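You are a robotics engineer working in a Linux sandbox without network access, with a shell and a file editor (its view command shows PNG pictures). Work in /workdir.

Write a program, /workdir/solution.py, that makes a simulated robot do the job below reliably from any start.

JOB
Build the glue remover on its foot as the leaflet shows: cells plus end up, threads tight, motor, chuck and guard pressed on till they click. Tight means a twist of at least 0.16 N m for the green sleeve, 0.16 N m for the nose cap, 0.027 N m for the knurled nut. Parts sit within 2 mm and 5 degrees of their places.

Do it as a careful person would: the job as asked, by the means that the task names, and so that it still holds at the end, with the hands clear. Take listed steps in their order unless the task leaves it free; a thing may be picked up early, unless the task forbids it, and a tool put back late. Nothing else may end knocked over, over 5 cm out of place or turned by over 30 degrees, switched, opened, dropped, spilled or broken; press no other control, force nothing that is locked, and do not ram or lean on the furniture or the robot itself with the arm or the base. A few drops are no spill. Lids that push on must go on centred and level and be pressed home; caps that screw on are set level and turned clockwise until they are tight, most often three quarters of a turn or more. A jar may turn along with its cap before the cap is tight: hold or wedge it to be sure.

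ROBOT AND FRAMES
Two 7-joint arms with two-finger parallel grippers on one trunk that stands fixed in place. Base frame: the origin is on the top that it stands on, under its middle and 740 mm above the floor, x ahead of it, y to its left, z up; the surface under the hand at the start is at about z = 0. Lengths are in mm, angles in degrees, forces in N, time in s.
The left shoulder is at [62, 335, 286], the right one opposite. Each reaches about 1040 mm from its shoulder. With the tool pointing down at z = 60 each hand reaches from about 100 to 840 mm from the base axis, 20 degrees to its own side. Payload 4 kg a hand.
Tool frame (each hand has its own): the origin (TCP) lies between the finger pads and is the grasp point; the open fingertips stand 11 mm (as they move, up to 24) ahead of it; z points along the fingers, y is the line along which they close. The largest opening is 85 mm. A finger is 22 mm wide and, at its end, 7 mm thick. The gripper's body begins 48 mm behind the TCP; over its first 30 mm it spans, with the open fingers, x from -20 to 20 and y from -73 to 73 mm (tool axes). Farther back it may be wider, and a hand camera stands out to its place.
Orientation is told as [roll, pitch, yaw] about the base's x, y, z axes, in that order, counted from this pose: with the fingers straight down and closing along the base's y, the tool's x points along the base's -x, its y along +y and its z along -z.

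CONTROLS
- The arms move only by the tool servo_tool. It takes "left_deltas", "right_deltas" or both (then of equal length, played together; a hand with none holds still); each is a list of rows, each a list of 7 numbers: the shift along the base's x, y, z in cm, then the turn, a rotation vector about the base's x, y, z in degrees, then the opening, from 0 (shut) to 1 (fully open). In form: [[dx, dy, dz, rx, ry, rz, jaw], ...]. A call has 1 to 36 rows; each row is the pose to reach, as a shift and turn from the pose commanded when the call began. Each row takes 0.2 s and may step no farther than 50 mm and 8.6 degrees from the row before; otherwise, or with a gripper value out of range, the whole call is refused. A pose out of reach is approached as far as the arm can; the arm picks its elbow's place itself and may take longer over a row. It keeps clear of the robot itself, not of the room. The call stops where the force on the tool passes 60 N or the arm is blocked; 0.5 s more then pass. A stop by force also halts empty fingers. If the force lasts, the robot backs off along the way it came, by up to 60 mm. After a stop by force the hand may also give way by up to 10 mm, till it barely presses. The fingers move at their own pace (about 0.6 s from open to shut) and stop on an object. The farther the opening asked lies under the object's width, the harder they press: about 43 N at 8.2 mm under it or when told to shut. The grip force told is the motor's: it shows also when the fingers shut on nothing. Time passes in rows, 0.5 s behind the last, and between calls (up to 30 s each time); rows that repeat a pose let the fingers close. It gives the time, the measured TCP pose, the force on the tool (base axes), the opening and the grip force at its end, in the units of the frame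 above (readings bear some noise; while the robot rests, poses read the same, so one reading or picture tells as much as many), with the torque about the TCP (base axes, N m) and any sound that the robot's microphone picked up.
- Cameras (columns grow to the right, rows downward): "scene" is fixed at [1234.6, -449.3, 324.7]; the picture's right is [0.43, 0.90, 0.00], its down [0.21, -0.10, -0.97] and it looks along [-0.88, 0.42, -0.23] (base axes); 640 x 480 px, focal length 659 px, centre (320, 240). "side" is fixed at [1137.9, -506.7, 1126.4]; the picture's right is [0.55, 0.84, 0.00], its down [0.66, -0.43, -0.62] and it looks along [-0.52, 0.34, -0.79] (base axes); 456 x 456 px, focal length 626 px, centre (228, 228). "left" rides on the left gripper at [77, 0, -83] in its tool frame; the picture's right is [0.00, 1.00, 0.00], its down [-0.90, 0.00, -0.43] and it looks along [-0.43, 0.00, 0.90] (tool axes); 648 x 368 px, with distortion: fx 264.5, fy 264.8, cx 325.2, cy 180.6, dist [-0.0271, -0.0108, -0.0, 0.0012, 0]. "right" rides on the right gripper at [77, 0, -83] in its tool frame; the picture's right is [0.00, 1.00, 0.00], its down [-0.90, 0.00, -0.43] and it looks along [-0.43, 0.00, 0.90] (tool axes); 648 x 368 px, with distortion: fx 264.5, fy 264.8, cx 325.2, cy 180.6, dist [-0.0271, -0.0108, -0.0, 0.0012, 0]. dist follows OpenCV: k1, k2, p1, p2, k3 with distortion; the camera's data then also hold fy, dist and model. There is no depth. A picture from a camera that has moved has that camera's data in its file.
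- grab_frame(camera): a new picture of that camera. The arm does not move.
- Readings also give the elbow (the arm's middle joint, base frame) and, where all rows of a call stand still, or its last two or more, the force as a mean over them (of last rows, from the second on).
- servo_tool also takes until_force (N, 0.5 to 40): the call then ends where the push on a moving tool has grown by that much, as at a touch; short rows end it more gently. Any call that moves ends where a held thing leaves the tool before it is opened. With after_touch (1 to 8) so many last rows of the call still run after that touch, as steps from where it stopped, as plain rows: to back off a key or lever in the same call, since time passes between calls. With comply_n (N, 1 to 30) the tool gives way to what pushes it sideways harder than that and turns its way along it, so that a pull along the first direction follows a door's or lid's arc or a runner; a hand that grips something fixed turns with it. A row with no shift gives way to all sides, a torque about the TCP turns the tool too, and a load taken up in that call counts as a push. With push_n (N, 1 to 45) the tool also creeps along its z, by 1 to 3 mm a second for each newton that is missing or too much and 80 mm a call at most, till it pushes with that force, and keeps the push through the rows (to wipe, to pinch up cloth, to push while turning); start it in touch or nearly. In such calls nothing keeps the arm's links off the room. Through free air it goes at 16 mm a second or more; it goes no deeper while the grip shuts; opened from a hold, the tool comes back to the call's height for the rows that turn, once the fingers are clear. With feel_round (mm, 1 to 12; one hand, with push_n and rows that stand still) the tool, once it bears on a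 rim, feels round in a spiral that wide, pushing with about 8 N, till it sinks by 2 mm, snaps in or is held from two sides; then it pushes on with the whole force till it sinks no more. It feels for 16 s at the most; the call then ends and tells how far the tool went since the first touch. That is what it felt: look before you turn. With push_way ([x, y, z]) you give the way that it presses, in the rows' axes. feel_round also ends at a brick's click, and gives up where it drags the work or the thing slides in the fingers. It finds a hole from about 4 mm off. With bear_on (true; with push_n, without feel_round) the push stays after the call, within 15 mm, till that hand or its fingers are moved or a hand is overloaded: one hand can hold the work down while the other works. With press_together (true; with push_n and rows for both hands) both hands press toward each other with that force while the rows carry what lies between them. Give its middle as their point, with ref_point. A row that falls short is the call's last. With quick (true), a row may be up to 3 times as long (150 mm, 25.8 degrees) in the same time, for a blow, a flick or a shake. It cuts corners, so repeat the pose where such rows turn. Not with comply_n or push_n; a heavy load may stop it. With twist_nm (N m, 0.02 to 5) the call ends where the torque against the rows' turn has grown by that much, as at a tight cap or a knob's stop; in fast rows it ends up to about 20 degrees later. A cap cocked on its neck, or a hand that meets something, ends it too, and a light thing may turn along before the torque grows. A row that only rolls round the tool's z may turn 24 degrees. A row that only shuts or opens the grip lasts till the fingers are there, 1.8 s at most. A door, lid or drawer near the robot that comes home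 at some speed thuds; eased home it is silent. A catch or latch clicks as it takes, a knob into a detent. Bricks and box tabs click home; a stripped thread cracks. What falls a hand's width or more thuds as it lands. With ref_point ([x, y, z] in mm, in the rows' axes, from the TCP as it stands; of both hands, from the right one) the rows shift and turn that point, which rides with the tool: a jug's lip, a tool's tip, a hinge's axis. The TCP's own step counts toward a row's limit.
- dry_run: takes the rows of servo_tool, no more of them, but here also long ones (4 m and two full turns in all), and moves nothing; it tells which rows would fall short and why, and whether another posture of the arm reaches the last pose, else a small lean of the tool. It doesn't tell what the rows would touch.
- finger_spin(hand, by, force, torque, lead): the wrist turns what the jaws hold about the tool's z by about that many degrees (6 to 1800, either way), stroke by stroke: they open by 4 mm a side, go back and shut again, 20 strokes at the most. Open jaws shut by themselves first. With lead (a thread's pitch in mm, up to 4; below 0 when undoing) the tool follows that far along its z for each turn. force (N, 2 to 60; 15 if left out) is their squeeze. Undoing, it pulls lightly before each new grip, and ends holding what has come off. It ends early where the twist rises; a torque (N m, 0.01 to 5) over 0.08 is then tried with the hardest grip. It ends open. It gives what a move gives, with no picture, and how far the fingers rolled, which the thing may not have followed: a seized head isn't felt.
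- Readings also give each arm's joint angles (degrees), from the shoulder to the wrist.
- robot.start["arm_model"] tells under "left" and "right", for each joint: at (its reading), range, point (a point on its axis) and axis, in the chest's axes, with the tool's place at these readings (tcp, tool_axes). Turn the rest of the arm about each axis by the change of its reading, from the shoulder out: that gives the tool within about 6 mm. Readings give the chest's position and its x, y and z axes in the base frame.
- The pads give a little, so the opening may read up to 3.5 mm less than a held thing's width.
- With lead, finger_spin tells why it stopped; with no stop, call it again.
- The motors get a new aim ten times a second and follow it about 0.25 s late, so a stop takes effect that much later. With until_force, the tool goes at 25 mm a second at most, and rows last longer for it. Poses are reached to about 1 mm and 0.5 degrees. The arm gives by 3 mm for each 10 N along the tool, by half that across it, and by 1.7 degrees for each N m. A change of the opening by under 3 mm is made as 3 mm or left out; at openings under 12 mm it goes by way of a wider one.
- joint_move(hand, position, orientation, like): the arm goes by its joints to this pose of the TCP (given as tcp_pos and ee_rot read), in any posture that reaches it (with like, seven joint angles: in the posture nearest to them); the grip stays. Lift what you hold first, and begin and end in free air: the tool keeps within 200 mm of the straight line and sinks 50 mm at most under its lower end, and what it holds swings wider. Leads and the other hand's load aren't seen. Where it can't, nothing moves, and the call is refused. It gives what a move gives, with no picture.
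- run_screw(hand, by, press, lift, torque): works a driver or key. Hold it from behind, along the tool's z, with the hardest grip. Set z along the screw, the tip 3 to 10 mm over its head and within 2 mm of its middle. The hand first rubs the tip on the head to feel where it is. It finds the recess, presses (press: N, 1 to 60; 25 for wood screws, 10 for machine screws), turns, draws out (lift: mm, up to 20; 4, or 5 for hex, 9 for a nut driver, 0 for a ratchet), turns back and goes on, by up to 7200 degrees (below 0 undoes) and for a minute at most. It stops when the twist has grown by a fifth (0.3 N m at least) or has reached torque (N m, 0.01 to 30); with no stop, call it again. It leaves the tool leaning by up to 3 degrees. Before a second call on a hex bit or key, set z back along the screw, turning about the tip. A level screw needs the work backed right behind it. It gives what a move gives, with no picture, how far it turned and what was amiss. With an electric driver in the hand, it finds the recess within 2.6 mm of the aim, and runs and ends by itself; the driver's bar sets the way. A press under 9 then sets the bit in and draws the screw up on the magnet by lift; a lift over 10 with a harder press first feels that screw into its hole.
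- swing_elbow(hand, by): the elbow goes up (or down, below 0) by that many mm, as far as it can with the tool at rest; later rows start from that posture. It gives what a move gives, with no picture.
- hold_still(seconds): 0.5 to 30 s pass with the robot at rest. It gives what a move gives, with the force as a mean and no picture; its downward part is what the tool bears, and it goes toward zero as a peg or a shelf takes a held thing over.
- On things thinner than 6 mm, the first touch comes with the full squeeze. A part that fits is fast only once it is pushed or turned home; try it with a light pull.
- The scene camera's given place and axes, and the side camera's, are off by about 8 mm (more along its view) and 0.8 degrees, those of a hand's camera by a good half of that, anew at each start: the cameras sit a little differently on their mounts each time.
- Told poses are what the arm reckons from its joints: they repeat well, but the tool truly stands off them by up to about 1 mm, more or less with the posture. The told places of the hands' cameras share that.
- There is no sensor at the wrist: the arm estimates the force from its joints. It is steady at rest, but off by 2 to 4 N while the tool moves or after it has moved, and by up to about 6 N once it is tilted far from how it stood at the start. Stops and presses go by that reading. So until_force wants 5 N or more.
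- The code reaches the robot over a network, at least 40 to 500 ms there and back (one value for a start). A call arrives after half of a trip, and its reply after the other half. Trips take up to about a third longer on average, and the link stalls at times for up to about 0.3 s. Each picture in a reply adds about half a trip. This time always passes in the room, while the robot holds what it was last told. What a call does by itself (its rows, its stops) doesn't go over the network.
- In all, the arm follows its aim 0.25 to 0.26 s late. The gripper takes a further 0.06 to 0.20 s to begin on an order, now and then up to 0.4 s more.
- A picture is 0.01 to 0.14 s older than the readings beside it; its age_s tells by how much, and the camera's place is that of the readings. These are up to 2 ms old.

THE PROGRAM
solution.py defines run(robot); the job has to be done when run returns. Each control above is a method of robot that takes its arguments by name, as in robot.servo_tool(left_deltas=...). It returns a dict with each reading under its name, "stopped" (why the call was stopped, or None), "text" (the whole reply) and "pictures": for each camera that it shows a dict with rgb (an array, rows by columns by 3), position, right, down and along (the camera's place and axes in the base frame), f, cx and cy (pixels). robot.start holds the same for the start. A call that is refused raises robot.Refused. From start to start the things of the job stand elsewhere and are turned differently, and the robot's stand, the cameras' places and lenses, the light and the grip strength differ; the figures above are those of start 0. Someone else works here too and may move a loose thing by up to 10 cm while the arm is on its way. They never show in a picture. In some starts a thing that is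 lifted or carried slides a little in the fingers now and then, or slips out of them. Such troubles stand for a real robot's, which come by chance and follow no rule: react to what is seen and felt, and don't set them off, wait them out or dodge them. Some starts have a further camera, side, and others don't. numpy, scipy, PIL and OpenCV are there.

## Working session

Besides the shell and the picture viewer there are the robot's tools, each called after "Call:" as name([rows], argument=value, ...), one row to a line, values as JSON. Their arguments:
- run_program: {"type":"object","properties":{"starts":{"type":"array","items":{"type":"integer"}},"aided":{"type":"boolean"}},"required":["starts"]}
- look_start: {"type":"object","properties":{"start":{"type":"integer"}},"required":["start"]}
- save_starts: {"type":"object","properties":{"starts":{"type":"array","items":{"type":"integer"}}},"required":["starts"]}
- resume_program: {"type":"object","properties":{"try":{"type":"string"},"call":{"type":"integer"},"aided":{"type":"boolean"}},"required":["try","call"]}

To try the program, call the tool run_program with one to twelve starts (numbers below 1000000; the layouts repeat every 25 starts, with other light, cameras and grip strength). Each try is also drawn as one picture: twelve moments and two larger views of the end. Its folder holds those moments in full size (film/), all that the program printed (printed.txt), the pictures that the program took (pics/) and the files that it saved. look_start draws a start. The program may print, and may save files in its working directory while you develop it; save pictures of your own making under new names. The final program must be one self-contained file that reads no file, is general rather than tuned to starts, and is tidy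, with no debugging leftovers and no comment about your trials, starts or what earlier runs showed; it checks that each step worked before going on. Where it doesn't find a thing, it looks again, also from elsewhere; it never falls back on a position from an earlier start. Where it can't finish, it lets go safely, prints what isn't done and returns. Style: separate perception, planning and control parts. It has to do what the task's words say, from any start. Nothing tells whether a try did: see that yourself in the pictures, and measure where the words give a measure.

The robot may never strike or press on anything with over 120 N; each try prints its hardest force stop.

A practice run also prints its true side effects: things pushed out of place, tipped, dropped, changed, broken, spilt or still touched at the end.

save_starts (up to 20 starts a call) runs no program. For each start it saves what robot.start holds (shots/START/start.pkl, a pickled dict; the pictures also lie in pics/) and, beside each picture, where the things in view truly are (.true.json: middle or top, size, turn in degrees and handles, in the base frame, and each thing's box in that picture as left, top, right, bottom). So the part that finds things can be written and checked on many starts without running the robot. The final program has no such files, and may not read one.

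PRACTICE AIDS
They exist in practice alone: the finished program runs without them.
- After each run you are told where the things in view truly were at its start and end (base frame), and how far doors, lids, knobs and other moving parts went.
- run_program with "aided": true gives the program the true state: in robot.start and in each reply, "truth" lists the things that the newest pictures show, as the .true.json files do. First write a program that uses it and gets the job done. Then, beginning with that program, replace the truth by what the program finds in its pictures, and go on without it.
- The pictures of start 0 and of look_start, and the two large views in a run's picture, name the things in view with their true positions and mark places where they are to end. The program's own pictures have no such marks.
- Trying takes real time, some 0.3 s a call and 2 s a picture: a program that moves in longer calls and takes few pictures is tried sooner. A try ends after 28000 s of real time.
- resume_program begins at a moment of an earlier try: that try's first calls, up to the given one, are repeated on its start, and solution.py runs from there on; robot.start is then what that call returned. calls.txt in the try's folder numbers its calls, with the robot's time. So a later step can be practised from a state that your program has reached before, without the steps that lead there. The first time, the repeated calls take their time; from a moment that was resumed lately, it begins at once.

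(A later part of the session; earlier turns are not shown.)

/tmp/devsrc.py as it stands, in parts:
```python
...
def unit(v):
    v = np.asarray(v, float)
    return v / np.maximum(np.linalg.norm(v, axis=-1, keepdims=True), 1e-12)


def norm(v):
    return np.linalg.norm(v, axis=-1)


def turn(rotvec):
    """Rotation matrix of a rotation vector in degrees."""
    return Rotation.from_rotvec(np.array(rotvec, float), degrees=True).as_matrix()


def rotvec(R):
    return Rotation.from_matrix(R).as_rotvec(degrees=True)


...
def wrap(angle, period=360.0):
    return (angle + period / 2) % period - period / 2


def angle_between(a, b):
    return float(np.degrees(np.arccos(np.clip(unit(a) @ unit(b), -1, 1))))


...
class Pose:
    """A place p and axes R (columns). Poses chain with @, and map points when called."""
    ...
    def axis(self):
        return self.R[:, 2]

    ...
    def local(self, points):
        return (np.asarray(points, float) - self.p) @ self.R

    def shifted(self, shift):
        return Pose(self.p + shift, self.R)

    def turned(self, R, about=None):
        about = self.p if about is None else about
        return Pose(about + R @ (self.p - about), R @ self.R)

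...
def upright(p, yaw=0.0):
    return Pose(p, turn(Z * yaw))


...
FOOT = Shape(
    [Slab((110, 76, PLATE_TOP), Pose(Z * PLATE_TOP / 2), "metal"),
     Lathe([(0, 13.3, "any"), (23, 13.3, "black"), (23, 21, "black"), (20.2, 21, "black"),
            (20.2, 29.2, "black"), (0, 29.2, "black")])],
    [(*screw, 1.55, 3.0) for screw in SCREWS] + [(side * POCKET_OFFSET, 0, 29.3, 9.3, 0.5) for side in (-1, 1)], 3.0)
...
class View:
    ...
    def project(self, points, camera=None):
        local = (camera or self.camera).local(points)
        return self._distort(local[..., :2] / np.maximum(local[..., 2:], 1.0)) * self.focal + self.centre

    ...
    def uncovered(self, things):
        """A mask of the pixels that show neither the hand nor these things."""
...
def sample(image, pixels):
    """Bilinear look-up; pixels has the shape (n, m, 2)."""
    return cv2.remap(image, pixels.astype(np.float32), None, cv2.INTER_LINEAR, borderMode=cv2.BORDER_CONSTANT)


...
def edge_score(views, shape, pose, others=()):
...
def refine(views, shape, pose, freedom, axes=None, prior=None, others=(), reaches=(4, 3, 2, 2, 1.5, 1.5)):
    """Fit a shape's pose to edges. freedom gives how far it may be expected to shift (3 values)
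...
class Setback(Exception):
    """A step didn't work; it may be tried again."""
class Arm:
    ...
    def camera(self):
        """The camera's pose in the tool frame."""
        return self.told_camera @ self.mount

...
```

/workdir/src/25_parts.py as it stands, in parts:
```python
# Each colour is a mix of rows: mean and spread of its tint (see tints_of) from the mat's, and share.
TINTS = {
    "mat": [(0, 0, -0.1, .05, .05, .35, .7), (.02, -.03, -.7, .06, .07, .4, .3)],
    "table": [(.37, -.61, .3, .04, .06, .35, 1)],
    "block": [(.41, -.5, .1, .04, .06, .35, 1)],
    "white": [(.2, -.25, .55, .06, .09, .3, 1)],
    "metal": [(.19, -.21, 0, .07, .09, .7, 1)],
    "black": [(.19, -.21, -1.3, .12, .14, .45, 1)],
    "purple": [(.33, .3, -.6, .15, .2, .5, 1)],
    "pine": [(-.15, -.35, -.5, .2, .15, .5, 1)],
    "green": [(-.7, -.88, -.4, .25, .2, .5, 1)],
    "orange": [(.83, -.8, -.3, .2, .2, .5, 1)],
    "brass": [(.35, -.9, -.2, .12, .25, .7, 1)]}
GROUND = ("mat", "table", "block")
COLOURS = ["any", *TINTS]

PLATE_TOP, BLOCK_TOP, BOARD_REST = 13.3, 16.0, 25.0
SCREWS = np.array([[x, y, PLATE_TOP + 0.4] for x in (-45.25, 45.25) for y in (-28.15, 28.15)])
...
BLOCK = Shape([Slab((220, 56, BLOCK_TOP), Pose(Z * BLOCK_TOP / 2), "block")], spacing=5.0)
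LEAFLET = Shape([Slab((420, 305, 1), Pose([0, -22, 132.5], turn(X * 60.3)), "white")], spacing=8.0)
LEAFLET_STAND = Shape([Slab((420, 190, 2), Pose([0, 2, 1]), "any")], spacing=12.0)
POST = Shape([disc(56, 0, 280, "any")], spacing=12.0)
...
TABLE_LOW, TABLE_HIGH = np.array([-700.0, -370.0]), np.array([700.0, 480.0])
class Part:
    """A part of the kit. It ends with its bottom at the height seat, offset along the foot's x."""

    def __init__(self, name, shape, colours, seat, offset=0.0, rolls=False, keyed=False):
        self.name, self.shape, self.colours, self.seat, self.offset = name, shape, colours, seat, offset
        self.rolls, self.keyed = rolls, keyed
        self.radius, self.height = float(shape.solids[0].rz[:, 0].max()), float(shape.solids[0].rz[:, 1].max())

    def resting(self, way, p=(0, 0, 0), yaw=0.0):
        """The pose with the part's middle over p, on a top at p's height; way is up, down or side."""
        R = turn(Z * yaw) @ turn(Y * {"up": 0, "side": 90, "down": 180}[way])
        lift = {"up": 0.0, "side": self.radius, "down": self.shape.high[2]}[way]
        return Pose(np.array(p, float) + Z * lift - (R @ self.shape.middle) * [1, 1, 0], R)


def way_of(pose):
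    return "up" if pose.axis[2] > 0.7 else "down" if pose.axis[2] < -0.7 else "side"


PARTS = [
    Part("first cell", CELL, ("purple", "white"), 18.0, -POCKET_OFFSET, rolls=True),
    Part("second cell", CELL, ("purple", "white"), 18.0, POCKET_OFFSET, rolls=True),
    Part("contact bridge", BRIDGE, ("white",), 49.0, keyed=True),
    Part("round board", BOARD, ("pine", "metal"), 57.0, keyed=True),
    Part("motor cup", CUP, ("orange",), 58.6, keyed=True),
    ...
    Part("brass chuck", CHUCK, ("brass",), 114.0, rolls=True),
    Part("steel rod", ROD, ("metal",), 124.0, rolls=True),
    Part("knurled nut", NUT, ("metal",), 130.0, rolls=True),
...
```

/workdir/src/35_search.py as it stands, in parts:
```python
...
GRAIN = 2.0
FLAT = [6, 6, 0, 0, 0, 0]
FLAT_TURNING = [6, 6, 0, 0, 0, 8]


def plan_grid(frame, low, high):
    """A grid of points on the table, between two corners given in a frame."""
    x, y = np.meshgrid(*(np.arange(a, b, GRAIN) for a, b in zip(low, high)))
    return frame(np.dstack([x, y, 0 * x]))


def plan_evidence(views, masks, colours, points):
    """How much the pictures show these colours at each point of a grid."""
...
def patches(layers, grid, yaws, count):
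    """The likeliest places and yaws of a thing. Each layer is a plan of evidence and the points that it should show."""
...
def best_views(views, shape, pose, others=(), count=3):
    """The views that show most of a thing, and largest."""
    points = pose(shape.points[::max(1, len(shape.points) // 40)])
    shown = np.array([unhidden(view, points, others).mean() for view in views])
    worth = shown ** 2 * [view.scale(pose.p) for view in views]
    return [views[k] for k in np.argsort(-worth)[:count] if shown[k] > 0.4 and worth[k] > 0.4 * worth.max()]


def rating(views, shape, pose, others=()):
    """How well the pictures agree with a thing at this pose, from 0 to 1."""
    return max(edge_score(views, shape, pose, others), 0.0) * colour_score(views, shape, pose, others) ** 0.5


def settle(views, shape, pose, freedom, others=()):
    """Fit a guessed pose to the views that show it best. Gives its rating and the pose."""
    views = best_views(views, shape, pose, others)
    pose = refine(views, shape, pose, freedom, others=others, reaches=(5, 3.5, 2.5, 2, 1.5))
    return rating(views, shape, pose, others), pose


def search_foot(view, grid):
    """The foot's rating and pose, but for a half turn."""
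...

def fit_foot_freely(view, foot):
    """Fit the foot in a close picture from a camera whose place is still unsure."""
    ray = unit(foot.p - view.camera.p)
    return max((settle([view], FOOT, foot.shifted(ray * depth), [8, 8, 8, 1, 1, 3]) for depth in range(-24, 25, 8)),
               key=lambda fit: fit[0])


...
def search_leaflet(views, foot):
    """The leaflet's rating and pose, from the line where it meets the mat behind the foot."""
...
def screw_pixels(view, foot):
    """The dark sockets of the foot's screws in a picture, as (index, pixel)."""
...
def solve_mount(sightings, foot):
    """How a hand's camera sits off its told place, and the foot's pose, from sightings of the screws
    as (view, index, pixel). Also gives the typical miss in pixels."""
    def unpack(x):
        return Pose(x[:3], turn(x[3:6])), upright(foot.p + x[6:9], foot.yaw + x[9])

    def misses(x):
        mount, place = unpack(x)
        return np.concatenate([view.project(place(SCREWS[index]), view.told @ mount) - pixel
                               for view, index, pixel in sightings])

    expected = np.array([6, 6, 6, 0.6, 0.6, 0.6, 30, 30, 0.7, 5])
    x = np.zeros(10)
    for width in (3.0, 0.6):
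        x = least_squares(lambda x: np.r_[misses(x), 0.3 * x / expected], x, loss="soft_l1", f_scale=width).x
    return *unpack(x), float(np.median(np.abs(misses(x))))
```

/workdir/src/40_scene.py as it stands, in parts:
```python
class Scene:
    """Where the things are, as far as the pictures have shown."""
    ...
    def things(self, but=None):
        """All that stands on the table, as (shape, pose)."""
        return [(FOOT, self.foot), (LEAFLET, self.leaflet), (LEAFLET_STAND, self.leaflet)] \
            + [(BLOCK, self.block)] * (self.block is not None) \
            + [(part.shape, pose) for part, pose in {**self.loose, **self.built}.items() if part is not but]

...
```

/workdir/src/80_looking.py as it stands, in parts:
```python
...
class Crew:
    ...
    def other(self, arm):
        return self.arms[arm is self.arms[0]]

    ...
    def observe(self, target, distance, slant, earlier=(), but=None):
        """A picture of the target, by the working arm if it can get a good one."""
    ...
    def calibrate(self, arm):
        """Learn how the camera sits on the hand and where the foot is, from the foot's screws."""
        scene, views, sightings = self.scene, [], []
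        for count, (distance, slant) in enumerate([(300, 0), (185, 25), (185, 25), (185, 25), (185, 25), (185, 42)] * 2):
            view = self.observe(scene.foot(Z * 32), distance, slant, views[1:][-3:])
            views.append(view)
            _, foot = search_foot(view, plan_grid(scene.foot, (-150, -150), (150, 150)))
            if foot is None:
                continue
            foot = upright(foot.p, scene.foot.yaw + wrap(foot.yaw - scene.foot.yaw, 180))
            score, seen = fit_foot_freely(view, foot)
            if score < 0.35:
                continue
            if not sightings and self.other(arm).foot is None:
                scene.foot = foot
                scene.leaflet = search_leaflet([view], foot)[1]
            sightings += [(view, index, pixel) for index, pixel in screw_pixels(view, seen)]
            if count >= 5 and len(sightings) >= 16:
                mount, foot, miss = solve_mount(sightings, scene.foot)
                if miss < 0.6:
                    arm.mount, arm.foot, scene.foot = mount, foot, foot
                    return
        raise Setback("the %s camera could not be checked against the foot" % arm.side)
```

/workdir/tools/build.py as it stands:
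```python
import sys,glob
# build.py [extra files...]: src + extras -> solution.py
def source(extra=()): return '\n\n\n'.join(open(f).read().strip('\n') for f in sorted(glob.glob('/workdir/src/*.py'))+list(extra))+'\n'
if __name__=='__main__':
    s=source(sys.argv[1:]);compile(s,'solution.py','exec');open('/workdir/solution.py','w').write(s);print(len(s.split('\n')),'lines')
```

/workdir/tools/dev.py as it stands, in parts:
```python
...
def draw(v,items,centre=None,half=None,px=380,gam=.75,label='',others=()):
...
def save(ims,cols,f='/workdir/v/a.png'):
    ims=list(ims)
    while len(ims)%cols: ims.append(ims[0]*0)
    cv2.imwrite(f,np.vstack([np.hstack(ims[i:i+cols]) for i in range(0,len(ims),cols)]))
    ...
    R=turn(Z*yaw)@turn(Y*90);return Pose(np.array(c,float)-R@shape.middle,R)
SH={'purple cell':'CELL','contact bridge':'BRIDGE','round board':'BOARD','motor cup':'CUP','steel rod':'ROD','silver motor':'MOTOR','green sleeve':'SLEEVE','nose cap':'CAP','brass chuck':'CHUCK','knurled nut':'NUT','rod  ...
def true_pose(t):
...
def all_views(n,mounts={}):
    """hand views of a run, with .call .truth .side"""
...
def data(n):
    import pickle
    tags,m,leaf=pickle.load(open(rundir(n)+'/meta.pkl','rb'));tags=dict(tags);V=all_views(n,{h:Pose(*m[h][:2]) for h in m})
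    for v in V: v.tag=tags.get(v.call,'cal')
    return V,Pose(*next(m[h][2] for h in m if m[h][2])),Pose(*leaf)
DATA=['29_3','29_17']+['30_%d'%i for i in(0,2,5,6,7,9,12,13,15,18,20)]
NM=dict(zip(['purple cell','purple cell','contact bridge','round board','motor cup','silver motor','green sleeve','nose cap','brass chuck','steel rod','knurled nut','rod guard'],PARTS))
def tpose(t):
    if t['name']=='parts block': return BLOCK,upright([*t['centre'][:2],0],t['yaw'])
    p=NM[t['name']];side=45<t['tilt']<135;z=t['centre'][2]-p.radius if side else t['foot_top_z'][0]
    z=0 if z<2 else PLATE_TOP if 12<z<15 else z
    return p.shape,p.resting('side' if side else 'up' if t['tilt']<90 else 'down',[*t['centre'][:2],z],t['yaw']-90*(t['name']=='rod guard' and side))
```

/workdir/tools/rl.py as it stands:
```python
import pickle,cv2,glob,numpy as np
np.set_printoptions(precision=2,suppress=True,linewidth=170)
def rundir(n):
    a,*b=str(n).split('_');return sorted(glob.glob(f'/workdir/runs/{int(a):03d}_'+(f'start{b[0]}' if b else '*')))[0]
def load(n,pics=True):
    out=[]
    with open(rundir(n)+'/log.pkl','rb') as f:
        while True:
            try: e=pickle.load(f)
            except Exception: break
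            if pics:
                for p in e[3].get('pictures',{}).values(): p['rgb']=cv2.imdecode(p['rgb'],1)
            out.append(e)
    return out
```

View /workdir/v/a.png

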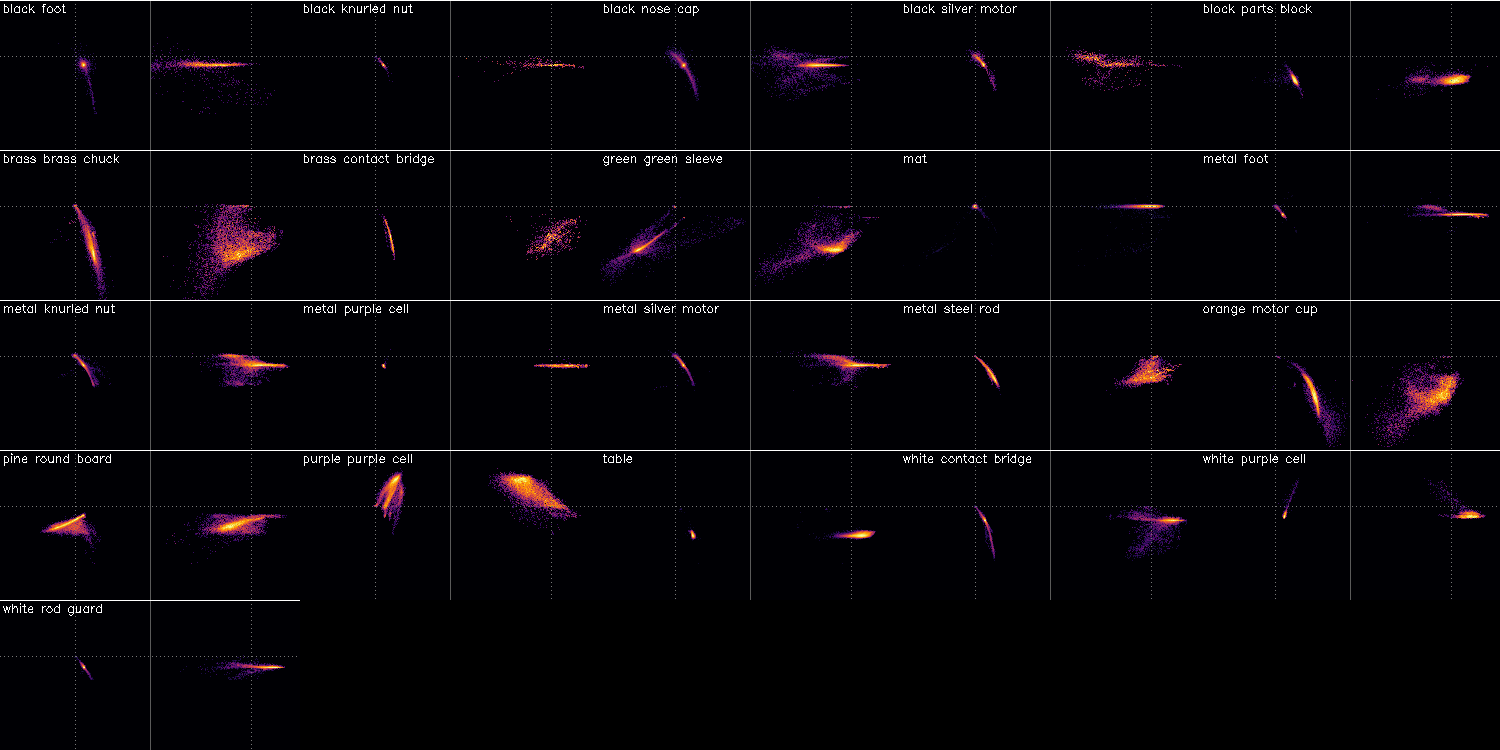

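```bash
cd /workdir; cat > /tmp/t7.py <<'E'
exec(open('tools/dev.py').read())
import pickle
S=pickle.load(open('/tmp/col.pkl','rb'));rng=np.random.default_rng(0)
def em(x,K):
    best=None
    for r in range(4):
        m=x[rng.choice(len(x),K)];s=np.tile(x.std(0),(K,1));w=np.ones(K)/K
        for it in range(80):
            d=w*np.exp(-.5*(((x[:,None]-m)/s)**2).sum(2))/s.prod(1);tot=d.sum(1,keepdims=True)+.25;g=d/tot
            w=g.sum(0)/g.sum();m=g.T@x/g.sum(0)[:,None];s=np.sqrt((g[...,None]*(x[:,None]-m)**2).sum(0)/g.sum(0)[:,None]+np.array([.015,.018,.1])**2)
        ll=np.log(tot).mean()
        if best is None or ll>best[0]: best=(ll,m,s,w)
    return best[1:]
f=lambda a:('%.2f'%a).replace('0.','.').rstrip('0').rstrip('.').replace('-.','-.') or '0'
out=[]
for c,K,src in(('mat',2,['']),('table',2,['']),('block',2,['parts block']),('white',2,['contact bridge','rod guard','purple cell']),('metal',3,['foot','knurled nut','silver motor']),('black',3,['foot','nose cap','silver motor']),('purple',3,['purple cell']),('pine',3,['round board']),('green',3,['green sleeve']),('orange',3,['motor cup']),('brass',3,['brass chuck'])):
    x=np.vstack([S[c,k][rng.choice(len(S[c,k]),3000)] for k in src]).astype(float)
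    if c=='mat': x=x[norm(x[:,:2])<.15]
    if c=='brass': x=x[x[:,1]<-.45]
    if c in('green','orange'): x=x[x[:,1]<-.3]
    m,s,w=em(x,K);k=np.argsort(-w);out.append('    "%s": [%s]'%(c,', '.join('(%s)'%', '.join(f(a) if f(a)!='-' else '0' for a in[*m[i],*s[i]*1.1,w[i]]) for i in k)))
print(',\n'.join(out));open('/tmp/tints.txt','w').write(',\n'.join(out))
ims=[]
for n in('29_3','29_17','30_6','30_15'):
    V,F,_=data(n);v=V[4];ims.append(draw(v,[(FOOT,F)],px=300,half=130))
save(ims,4)
E
python3 /tmp/t7.py
```

```text
    "mat": [(0, 0, -.05, .02, .02, .19, .99), (0, -.01, -.73, .03, .03, .25, .01)],
    "table": [(.38, -.62, .23, .02, .03, .19, .84), (.37, -.59, .33, .02, .04, .17, .16)],
    "block": [(.42, -.51, .1, .04, .06, .22, .89), (.43, -.5, -.79, .04, .07, .26, .11)],
    "white": [(.2, -.24, .5, .02, .06, .21, .92), (.17, -.21, -.24, .03, .05, .3, .08)],
    "metal": [(.17, -.18, .25, .03, .03, .37, .79), (.05, -.04, -.41, .05, .05, .28, .16), (.32, -.39, -.16, .07, .13, .3, .05)],
    "black": [(.18, -.19, -.94, .03, .04, .48, .68), (.06, -.04, -1.52, .07, .07, .51, .22), (.34, -.47, -1.19, .07, .16, .61, .1)],
    "purple": [(.36, .31, -.58, .13, .12, .33, .41), (.42, .54, -.83, .07, .07, .26, .4), (.25, .03, .03, .08, .12, .28, .19)],
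    "pine": [(.08, -.35, -.11, .09, .14, .42, .39), (-.34, -.46, -.66, .13, .06, .24, .36), (-.13, -.37, -.4, .09, .05, .23, .26)],
    "green": [(-.76, -.92, -.51, .08, .05, .25, .59), (-.53, -.76, -.46, .17, .13, .45, .31), (-1.1, -1.11, -1.51, .17, .14, .42, .1)],
    "orange": [(.83, -.82, -.42, .04, .1, .35, .46), (.9, -1.03, -.69, .04, .13, .29, .28), (.71, -.55, -.22, .06, .1, .36, .26)],
    "brass": [(.4, -1.01, -.37, .04, .11, .33, .48), (.32, -.72, -.26, .06, .15, .56, .4), (.49, -1.29, -.88, .06, .21, .33, .12)]
```

View /workdir/v/a.png

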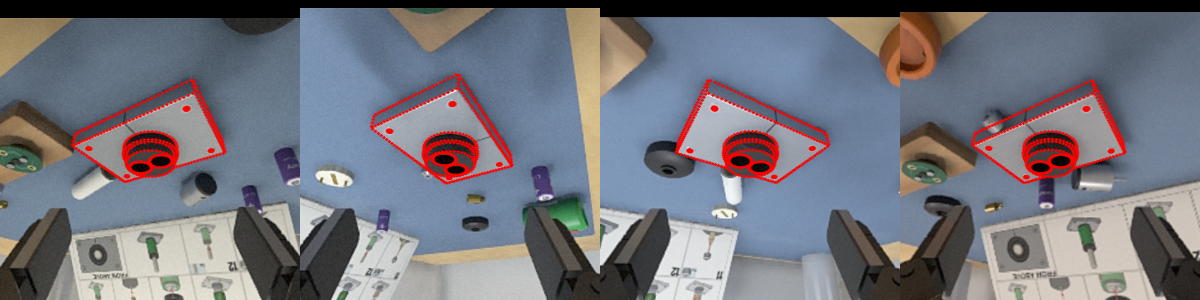

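```bash
cd /workdir; python3 - <<'E'
p='/workdir/src/25_parts.py';s=open(p).read()
a=s.index('TINTS = {');b=s.index('GROUND =')
s=s[:a]+'''TINTS = {
    "mat": [(0, 0, -.05, .025, .025, .22, .9), (0, -.01, -.65, .035, .035, .3, .1)],
    "table": [(.38, -.61, .23, .025, .04, .22, .9), (.39, -.62, -.4, .035, .05, .3, .1)],
    "block": [(.42, -.51, .1, .04, .06, .22, .85), (.43, -.5, -.7, .04, .07, .3, .15)],
    "white": [(.2, -.24, .5, .035, .06, .25, .85), (.17, -.21, -.2, .04, .06, .3, .15)],
    "metal": [(.17, -.18, .25, .04, .04, .42, .75), (.08, -.08, -.4, .05, .05, .3, .15), (.3, -.36, -.2, .07, .12, .35, .1)],
    "black": [(.18, -.19, -1.0, .04, .05, .4, .68), (.06, -.04, -1.6, .07, .07, .45, .22), (.34, -.47, -1.4, .07, .16, .5, .1)],
    "purple": [(.36, .31, -.58, .13, .12, .33, .41), (.42, .54, -.83, .07, .07, .26, .4), (.25, .03, .03, .08, .1, .28, .19)],
    "pine": [(.02, -.33, -.11, .09, .1, .42, .3), (-.34, -.46, -.66, .13, .06, .24, .4), (-.13, -.37, -.4, .09, .05, .23, .3)],
    "green": [(-.76, -.92, -.5, .09, .07, .27, .6), (-.53, -.76, -.46, .17, .13, .45, .3), (-1.1, -1.1, -1.5, .17, .14, .42, .1)],
    "orange": [(.83, -.82, -.42, .05, .1, .35, .46), (.9, -1.03, -.7, .05, .13, .3, .28), (.71, -.55, -.22, .06, .1, .36, .26)],
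    "brass": [(.4, -1.01, -.37, .05, .11, .33, .48), (.32, -.72, -.26, .06, .15, .56, .4), (.49, -1.3, -.9, .06, .21, .33, .12)]}
'''+s[b:]
s=s.replace('''

def way_of(''','''
    def reversed(self, pose):
        """The part end for end, at the same place."""
        if way_of(pose) == "side":
            return pose.turned(turn(Z * 180), pose(Z * self.centre))
        return pose.turned(turn(pose.R[:, 1] * 180), pose(Z * self.shape.high[2] / 2))


def way_of(''')
s=s.replace('''float(shape.solids[0].rz[:, 1].max())
''','''float(shape.solids[0].rz[:, 1].max())
        self.centre = float(np.average(shape.points[:, 2], weights=shape.areas))
''')
open(p,'w').write(s)

p='/workdir/src/35_search.py';s=open(p).read()
s=s.replace('''    expected = np.array([6, 6, 6, 0.6, 0.6, 0.6, 30, 30, 0.7, 5])
    x = np.zeros(10)
    for width in (3.0, 0.6):
        x = least_squares(lambda x: np.r_[misses(x), 0.3 * x / expected], x, loss="soft_l1", f_scale=width).x
''','''    expected = np.array([6, 6, 6, 0.5, 0.5, 0.5, 30, 30, 0.15, 5])
    x = np.zeros(10)
    for width in (3.0, 0.6):
        x = least_squares(lambda x: np.r_[misses(x), 0.4 * x / expected], x, loss="soft_l1", f_scale=width).x
''').replace("upright(foot.p + x[6:9], foot.yaw + x[9])","upright(np.r_[foot.p[:2], MAT_TOP] + x[6:9], foot.yaw + x[9])")
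s=s.replace('''def fit_foot_freely(view, foot):
    """Fit the foot in a close picture from a camera whose place is still unsure."""
    ray = unit(foot.p - view.camera.p)
    return max((settle([view], FOOT, foot.shifted(ray * depth), [8, 8, 8, 1, 1, 3]) for depth in range(-24, 25, 8)),
               key=lambda fit: fit[0])
''','''def fit_foot_freely(view, expected):
    """The foot's rating and pose in a close picture from a camera whose place is still unsure."""
    guesses = [expected]
    _, found = search_foot(view, plan_grid(expected, (-150, -150), (150, 150)))
    if found is not None:
        found = upright(found.p, expected.yaw + wrap(found.yaw - expected.yaw, 180))
        guesses += [found.shifted(unit(found.p - view.camera.p) * depth) for depth in range(-24, 25, 8)]
    return max((settle([view], FOOT, guess, [8, 8, 8, 1, 1, 3]) for guess in guesses), key=lambda fit: fit[0])
''')
s=s.replace("FLAT = [6, 6, 0, 0, 0, 0]\nFLAT_TURNING = [6, 6, 0, 0, 0, 8]\n","")
s+='''

def turned_to_marks(views, shape, pose, others=()):
    """Find the turn about its axis at which a round part's holes or pins fit the pictures."""
    options = [pose @ upright((0, 0, 0), yaw) for yaw in range(-90, 90, 5)]
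    scores = np.array([edge_score(views, shape, option, others) for option in options])
    return refine(views, shape, options[scores.argmax()], [1, 1, 0, 0, 0, 4], others=others, reaches=(2, 1.5, 1.5))


def fit_resting(views, part, pose, others=()):
    """Fit a part that rests on a top. Gives its rating and pose."""
    views = best_views(views, part.shape, pose, others)
    score, pose = settle(views, part.shape, pose, [6, 6, 0, 0, 0, 10 * (way_of(pose) == "side")], others)
    if part.keyed and score > 0.1:
        pose = turned_to_marks(views, part.shape, pose, others)
        score = rating(views, part.shape, pose, others)
    return score, pose
'''
open(p,'w').write(s)
p='/workdir/src/25_parts.py';s=open(p).read()
s=s.replace("PLATE_TOP, BLOCK_TOP, BOARD_REST = 13.3, 16.0, 25.0","MAT_TOP, PLATE_TOP, BLOCK_TOP = 0.3, 13.3, 16.0")
s=s.replace('''    """A part of the kit. It ends with its bottom at the height seat, offset along the foot's x."""

    def __init__(self, name, shape, colours, seat, offset=0.0, rolls=False, keyed=False):''','''    """A part of the kit. It ends with its bottom at the height seat, offset along the foot's x.
    stand is its place on the parts block, if it has one."""

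    def __init__(self, name, shape, colours, seat, offset=0.0, rolls=False, keyed=False, stand=None):''').replace("self.rolls, self.keyed = rolls, keyed","self.rolls, self.keyed, self.stand = rolls, keyed, stand")
s=s.replace('57.0, keyed=True)','57.0, keyed=True, stand=(-75, 0, 25))').replace('124.0, rolls=True)','124.0, rolls=True, stand=(85, 0, 3))')
open(p,'w').write(s)
p='/workdir/src/80_looking.py';s=open(p).read()
a=s.index("        scene, views, sightings =")
s=s[:a]+'''        scene, views, sightings = self.scene, [], []
        for count, (distance, slant) in enumerate([(300, 0), (185, 25), (185, 25), (185, 25), (185, 42), (185, 25)] * 2):
            view = self.observe(scene.foot(Z * 32), distance, slant, views[1:][-2:])
            views.append(view)
            score, seen = fit_foot_freely(view, scene.foot)
            if score < 0.4:
                continue
            sightings += [(view, index, pixel) for index, pixel in screw_pixels(view, seen)]
            if len(sightings) >= 3:
                arm.mount, foot, miss = solve_mount(sightings, scene.foot)
                view.camera = view.told @ arm.mount
                if self.other(arm).foot is None:
                    scene.foot = foot
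                    scene.leaflet = search_leaflet(views[:1], foot)[1]
                if count >= 5 and len(sightings) >= 18 and miss < 0.6:
                    arm.foot = foot
                    return
        raise Setback("the %s camera could not be checked against the foot" % arm.side)
'''
open(p,'w').write(s)
E
cat >> src/40_scene.py <<'E'

    def ground(self, points):
        """These points, moved to the top of whatever is under them."""
        points = np.array(points, float)
        points[..., 2] = MAT_TOP
        for shape, pose, top in ((FOOT, self.foot, PLATE_TOP), (BLOCK, self.block, BLOCK_TOP)):
            if pose is not None:
                points[..., 2] += top * (np.abs(pose.local(points)[..., :2]) < shape.high[:2]).all(-1)
        return points

    def _block_fits(self, views, grid):
        masks = [view.uncovered(self.things()[:3] + self.posts) for view in views]
        evidence = plan_evidence(views, masks, ("block", "pine"), grid + Z * BLOCK_TOP)
        return [settle(views, BLOCK, upright(p * [1, 1, 0] + Z * MAT_TOP, yaw), [8, 8, 0, 0, 0, 4])
                for p, yaw in patches([(evidence, BLOCK.points)], grid, np.arange(0, 180, 4), 2)]

    def _guesses(self, part, views, grid):
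        """Poses at which the colours in the pictures suggest a part."""
        if part.stand is not None and self.block is not None:
            for yaw in (0, 180):
                yield self.block @ upright((0, 0, 0), yaw) @ Pose(part.stand)
        masks = [view.uncovered([thing for thing in self.things(part) if thing[0] is not BLOCK] + self.posts)
                 for view in views]
        for way, yaws in (("up", [0]), ("side", np.arange(0, 360, 15)))[:1 + part.rolls]:
            rest = part.resting(way)
            evidence = plan_evidence(views, masks, part.colours, self.ground(grid) + Z * rest(Z * part.centre)[2])
            for p, yaw in patches([(evidence, rest(part.shape.points))], grid, yaws, 3):
                pose = part.resting(way, self.ground(p), yaw)
                yield pose
                yield part.reversed(pose)

    def near(self, point, but=None):
        """The things that might hide something at this point."""
        return [(shape, pose) for shape, pose in self.things(but)
                if shape not in (LEAFLET, LEAFLET_STAND) and norm((pose(shape.middle) - point)[:2]) < shape.reach + 70]
E
cat >> tools/dev.py <<'E'
def remount(n):
    import pickle,json,os
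    f=rundir(n)+'/meta.pkl';tags,m,leaf=pickle.load(open(f,'rb'));V=[v for v in all_views(n) if v.call not in dict(tags)]
    for h in m:
        if not m[h][2]: continue
        F=Pose(*m[h][2]);S=[]
        for v in V:
            if v.side==h: v.camera=v.told@Pose(*m[h][:2]);r,q=settle([v],FOOT,F,[4,4,4,1,1,1]);S+=[(v,*e) for e in screw_pixels(v,q)]
        a,b,e=solve_mount(S,F);print(n,h,len(S),a,rotvec(a.R),b,round(e,2));m[h]=(a.p,a.R,(b.p,b.R))
    pickle.dump((tags,m,leaf),open(f,'wb'))
def scene_of(F,Lf):
    S=Scene.__new__(Scene);S.foot,S.leaflet,S.block,S.loose,S.built=F,Lf,None,{},{};S.posts=[(POST,Pose(p)) for p in([0,0,0],[60,330,0],[60,-330,0])];return S
E
cat > /tmp/t8.py <<'E'
exec(open('tools/dev.py').read())
from lay import things
ORDER=sorted(PARTS,key=lambda p:-p.shape.areas.sum())
for n in DATA:
    if len(sys.argv)>1: remount(n);continue
    t0=time.time();V,F,Lf=data(n);V=[v for v in V if v.tag=='survey'];S=scene_of(F,Lf);grid=plan_grid(F,TABLE_LOW,[700,300]);T=things(int(n[3:]))
    fits=sorted(S._block_fits(V,grid),key=lambda f:-f[0]);S.block=fits[0][1];out='%s block %.2f/%.2f'%(n,fits[0][0],fits[1][0] if fits[1:] else 0)
    for part in ORDER:
        fits=sorted((fit_resting(V,part,g,S.near(g.p,part)) for g in S._guesses(part,V,grid)),key=lambda f:-f[0])
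        tp=[tpose(t)[1] for t in T if t['name'] in NM and NM[t['name']].shape is part.shape]
        ok=[min(norm(f[1](Z*part.centre)-q(Z*part.centre))+100*(abs(f[1].axis@q.axis)<.9) for q in tp)<6 for f in fits]
        good=[f for f,o in zip(fits,ok) if o];bad=[f for f,o in zip(fits,ok) if not o]
        out+=' %s %.0f/%.0f%s'%(part.name.split()[-1],100*good[0][0] if good else -1,100*bad[0][0] if bad else 0,'!' if not good or not ok[0] else 'r' if max(good[0][1].axis@q.axis for q in tp)<0 else '')
        if good: S.loose[part]=good[0][1]
    print(out,round(time.time()-t0),flush=True)
E
python3 /tmp/t8.py 1; python3 /tmp/t8.py
```

```text
29_3 left 24 (-0.5, -0.2, 6.5) [-0.03  0.33  0.22] (600.3, 35.0, 0.4) 0.13
29_17 left 28 (6.1, -2.5, 4.9) [-0.36  0.34  0.33] (264.5, 1.1, 0.6) 0.19
30_0 right 24 (0.4, 6.0, 3.8) [-0.16  0.21 -0.18] (399.6, -35.2, 0.4) 0.16
30_2 right 24 (-1.5, 2.3, -3.6) [ 0.1   0.71 -0.09] (498.1, -34.3, 0.3) 0.15
30_5 right 24 (-2.1, 5.0, 0.8) [-0.32 -0.58  0.23] (499.4, -33.8, 0.4) 0.12
30_6 right 24 (0.6, 0.4, -1.3) [-0.21 -0.47 -0.16] (499.0, -34.6, 0.4) 0.08
30_7 right 28 (2.2, -3.4, -10.5) [-0.07 -0.26  0.02] (314.3, 50.0, 0.3) 0.12
30_9 left 24 (-3.4, -4.4, -2.5) [-0.03 -0.22 -0.52] (599.9, 34.9, 0.7) 0.2
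30_12 right 24 (-5.3, 1.2, 4.7) [-0.2  -0.2   0.36] (499.7, -35.1, 0.3) 0.11
30_13 right 24 (3.9, -1.4, -0.4) [-0.09 -0.01 -0.12] (500.2, -35.4, 0.3) 0.14
30_15 left 24 (-2.0, 1.5, -5.9) [-0.16  0.65 -0.35] (599.6, 34.7, 0.5) 0.19
30_18 right 24 (-0.6, -2.5, -7.2) [0.23 0.34 0.21] (314.4, 150.3, 0.3) 0.11
30_20 right 28 (-2.3, -0.8, -7.3) [-0.85  0.01 -0.02] (498.7, -34.6, 0.4) 0.14
29_3 block 0.74/0.04 sleeve -1/34! guard 68/37 cap 61/15 cup 67/2r motor 57/11 bridge 58/36 board 71/34 cell -1/10! cell -1/10! chuck 45/21 nut 44/32 rod 24/45! 16
29_17 block 0.75/0.16 sleeve 57/9 guard 73/60 cap -1/14! cup 56/1r motor 47/24 bridge -1/22! board 70/34 cell -1/22! cell -1/22! chuck 42/29 nut 36/35r rod 31/43! 15
30_0 block 0.73/0.00 sleeve 64/21 guard -1/51! cap 65/17 cup 69/0r motor 61/18 bridge 55/50 board 69/43 cell 76/28 cell -1/28! chuck 33/20 nut 40/30 rod 32/47! 16
30_2 block 0.73/0.09 sleeve 64/11r guard 67/45r cap 57/49 cup 68/0r motor 48/19 bridge 56/45 board 68/39 cell -1/24! cell -1/24! chuck 31/14 nut 43/37r rod 32/42! 14
30_5 block 0.78/0.02 sleeve 63/10 guard 70/5 cap 67/20 cup 64/0r motor 58/46 bridge 64/43 board 68/44 cell 58/22 cell -1/22! chuck 42/23 nut 39/31 rod 29/43! 15
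30_6 block 0.72/0.05 sleeve 68/13 guard 66/37 cap 64/18 cup 61/3 motor 55/20 bridge 61/49 board 74/48 cell 65/34 cell -1/24! chuck 45/20 nut 47/31r rod 24/44! 13
30_7 block 0.63/0.00 sleeve 71/12 guard 65/40 cap 68/12 cup 66/0r motor 54/53 bridge 62/39 board 69/41 cell 36/22r cell -1/22! chuck 43/23 nut -1/17! rod 29/47! 14
30_9 block 0.77/0.08 sleeve 65/8 guard 66/38 cap 61/19 cup 63/0r motor -1/12! bridge -1/23! board 66/43 cell -1/21! cell -1/21! chuck -1/41! nut 45/38 rod 36/43! 13
30_12 block 0.57/0.03 sleeve 68/10 guard 64/23r cap 69/14 cup 66/0r motor 51/45 bridge 62/38 board 65/48 cell -1/28! cell -1/28! chuck -1/33! nut 45/33 rod 17/47! 14
30_13 block 0.75/0.01 sleeve 66/8 guard 72/34 cap 65/15 cup 69/0r motor 54/51 bridge 60/48 board 71/49 cell -1/17! cell -1/17! chuck 44/25 nut -1/19! rod 24/44! 14
30_15 block 0.77/0.04 sleeve 49/35r guard 71/38 cap 65/18 cup 67/0r motor 54/12 bridge 65/38 board 65/39 cell -1/21! cell -1/21! chuck 46/21 nut -1/37! rod 27/56! 15
30_18 block 0.78/0.00 sleeve 68/18 guard 77/59 cap 62/10 cup 73/0r motor 47/60! bridge 62/56 board 74/42 cell 73/26r cell 62/26 chuck 41/15 nut 50/39 rod 26/46! 14
30_20 block 0.73/0.01 sleeve 73/17 guard 70/32 cap 65/11 cup 68/0r motor 52/20 bridge 56/53 board 70/46 cell 68/12 cell -1/12! chuck 48/17 nut 46/31 rod 26/50! 14
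```

```bash
cd /workdir; cat > /tmp/t9.py <<'E'
exec(open('tools/dev.py').read())
from lay import things
ims=[]
for n,col in(('29_3',('purple',)),('29_17',('black',)),('30_9',('brass',)),('30_0',('white',))):
    V,F,Lf=data(n);V=[v for v in V if v.tag=='survey'];S=scene_of(F,Lf);grid=plan_grid(F,(-520,-370),[520,260]);T=things(int(n[3:]))
    M=[v.uncovered(S.things()+S.posts) for v in V];im=0;w=1e-6
    for v,m in zip(V,M):
        px=v.project(grid+Z*10);k=sample(m,px)*(v.camera.local(grid)[...,2]>50)/norm(grid-v.camera.p)**4*1e10;im=im+k[...,None]*sample(v.rgb,px);w=w+k[...,None]
    a=(im/w).astype(np.uint8)[...,::-1].copy();E=cv2.cvtColor((plan_evidence(V,M,col,grid+Z*10)*255).astype(np.uint8),8)
    for t in T:
        c=(F.local(t['centre'])[:2]+[520,370])/2;cv2.circle(E,(int(c[0]),int(c[1])),14,(0,0,255))
    print([(F.local(v.camera.p).round(),round(angle_between(v.camera.axis,-Z))) for v in V][:6])
    ims+=[a,E]
save(ims,2)
E
python3 /tmp/t9.py
```

```text
[(array([-280., -131.,  330.]), 0), (array([   1., -130.,  330.]), 0), (array([ 280., -129.,  330.]), 0), (array([280., 111., 330.]), 0), (array([ -0., 110., 330.]), 0), (array([-142., -134.,  175.]), 58)]
[(array([-280., -130.,  330.]), 0), (array([  -0., -130.,  331.]), 0), (array([ 280., -131.,  330.]), 0), (array([280., 110., 329.]), 0), (array([  0., 110., 330.]), 0), (array([-279.,  110.,  330.]), 0)]
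[(array([-282., -130.,  331.]), 1), (array([  -2., -130.,  330.]), 0), (array([ 279., -131.,  330.]), 0), (array([278., 110., 330.]), 0), (array([ -2., 109., 330.]), 0), (array([-141., -133.,  174.]), 58)]
[(array([-280., -130.,  330.]), 0), (array([   0., -130.,  329.]), 0), (array([ 280., -131.,  329.]), 0), (array([280., 110., 329.]), 0), (array([ -1., 109., 330.]), 0), (array([-280.,  110.,  330.]), 0)]
```

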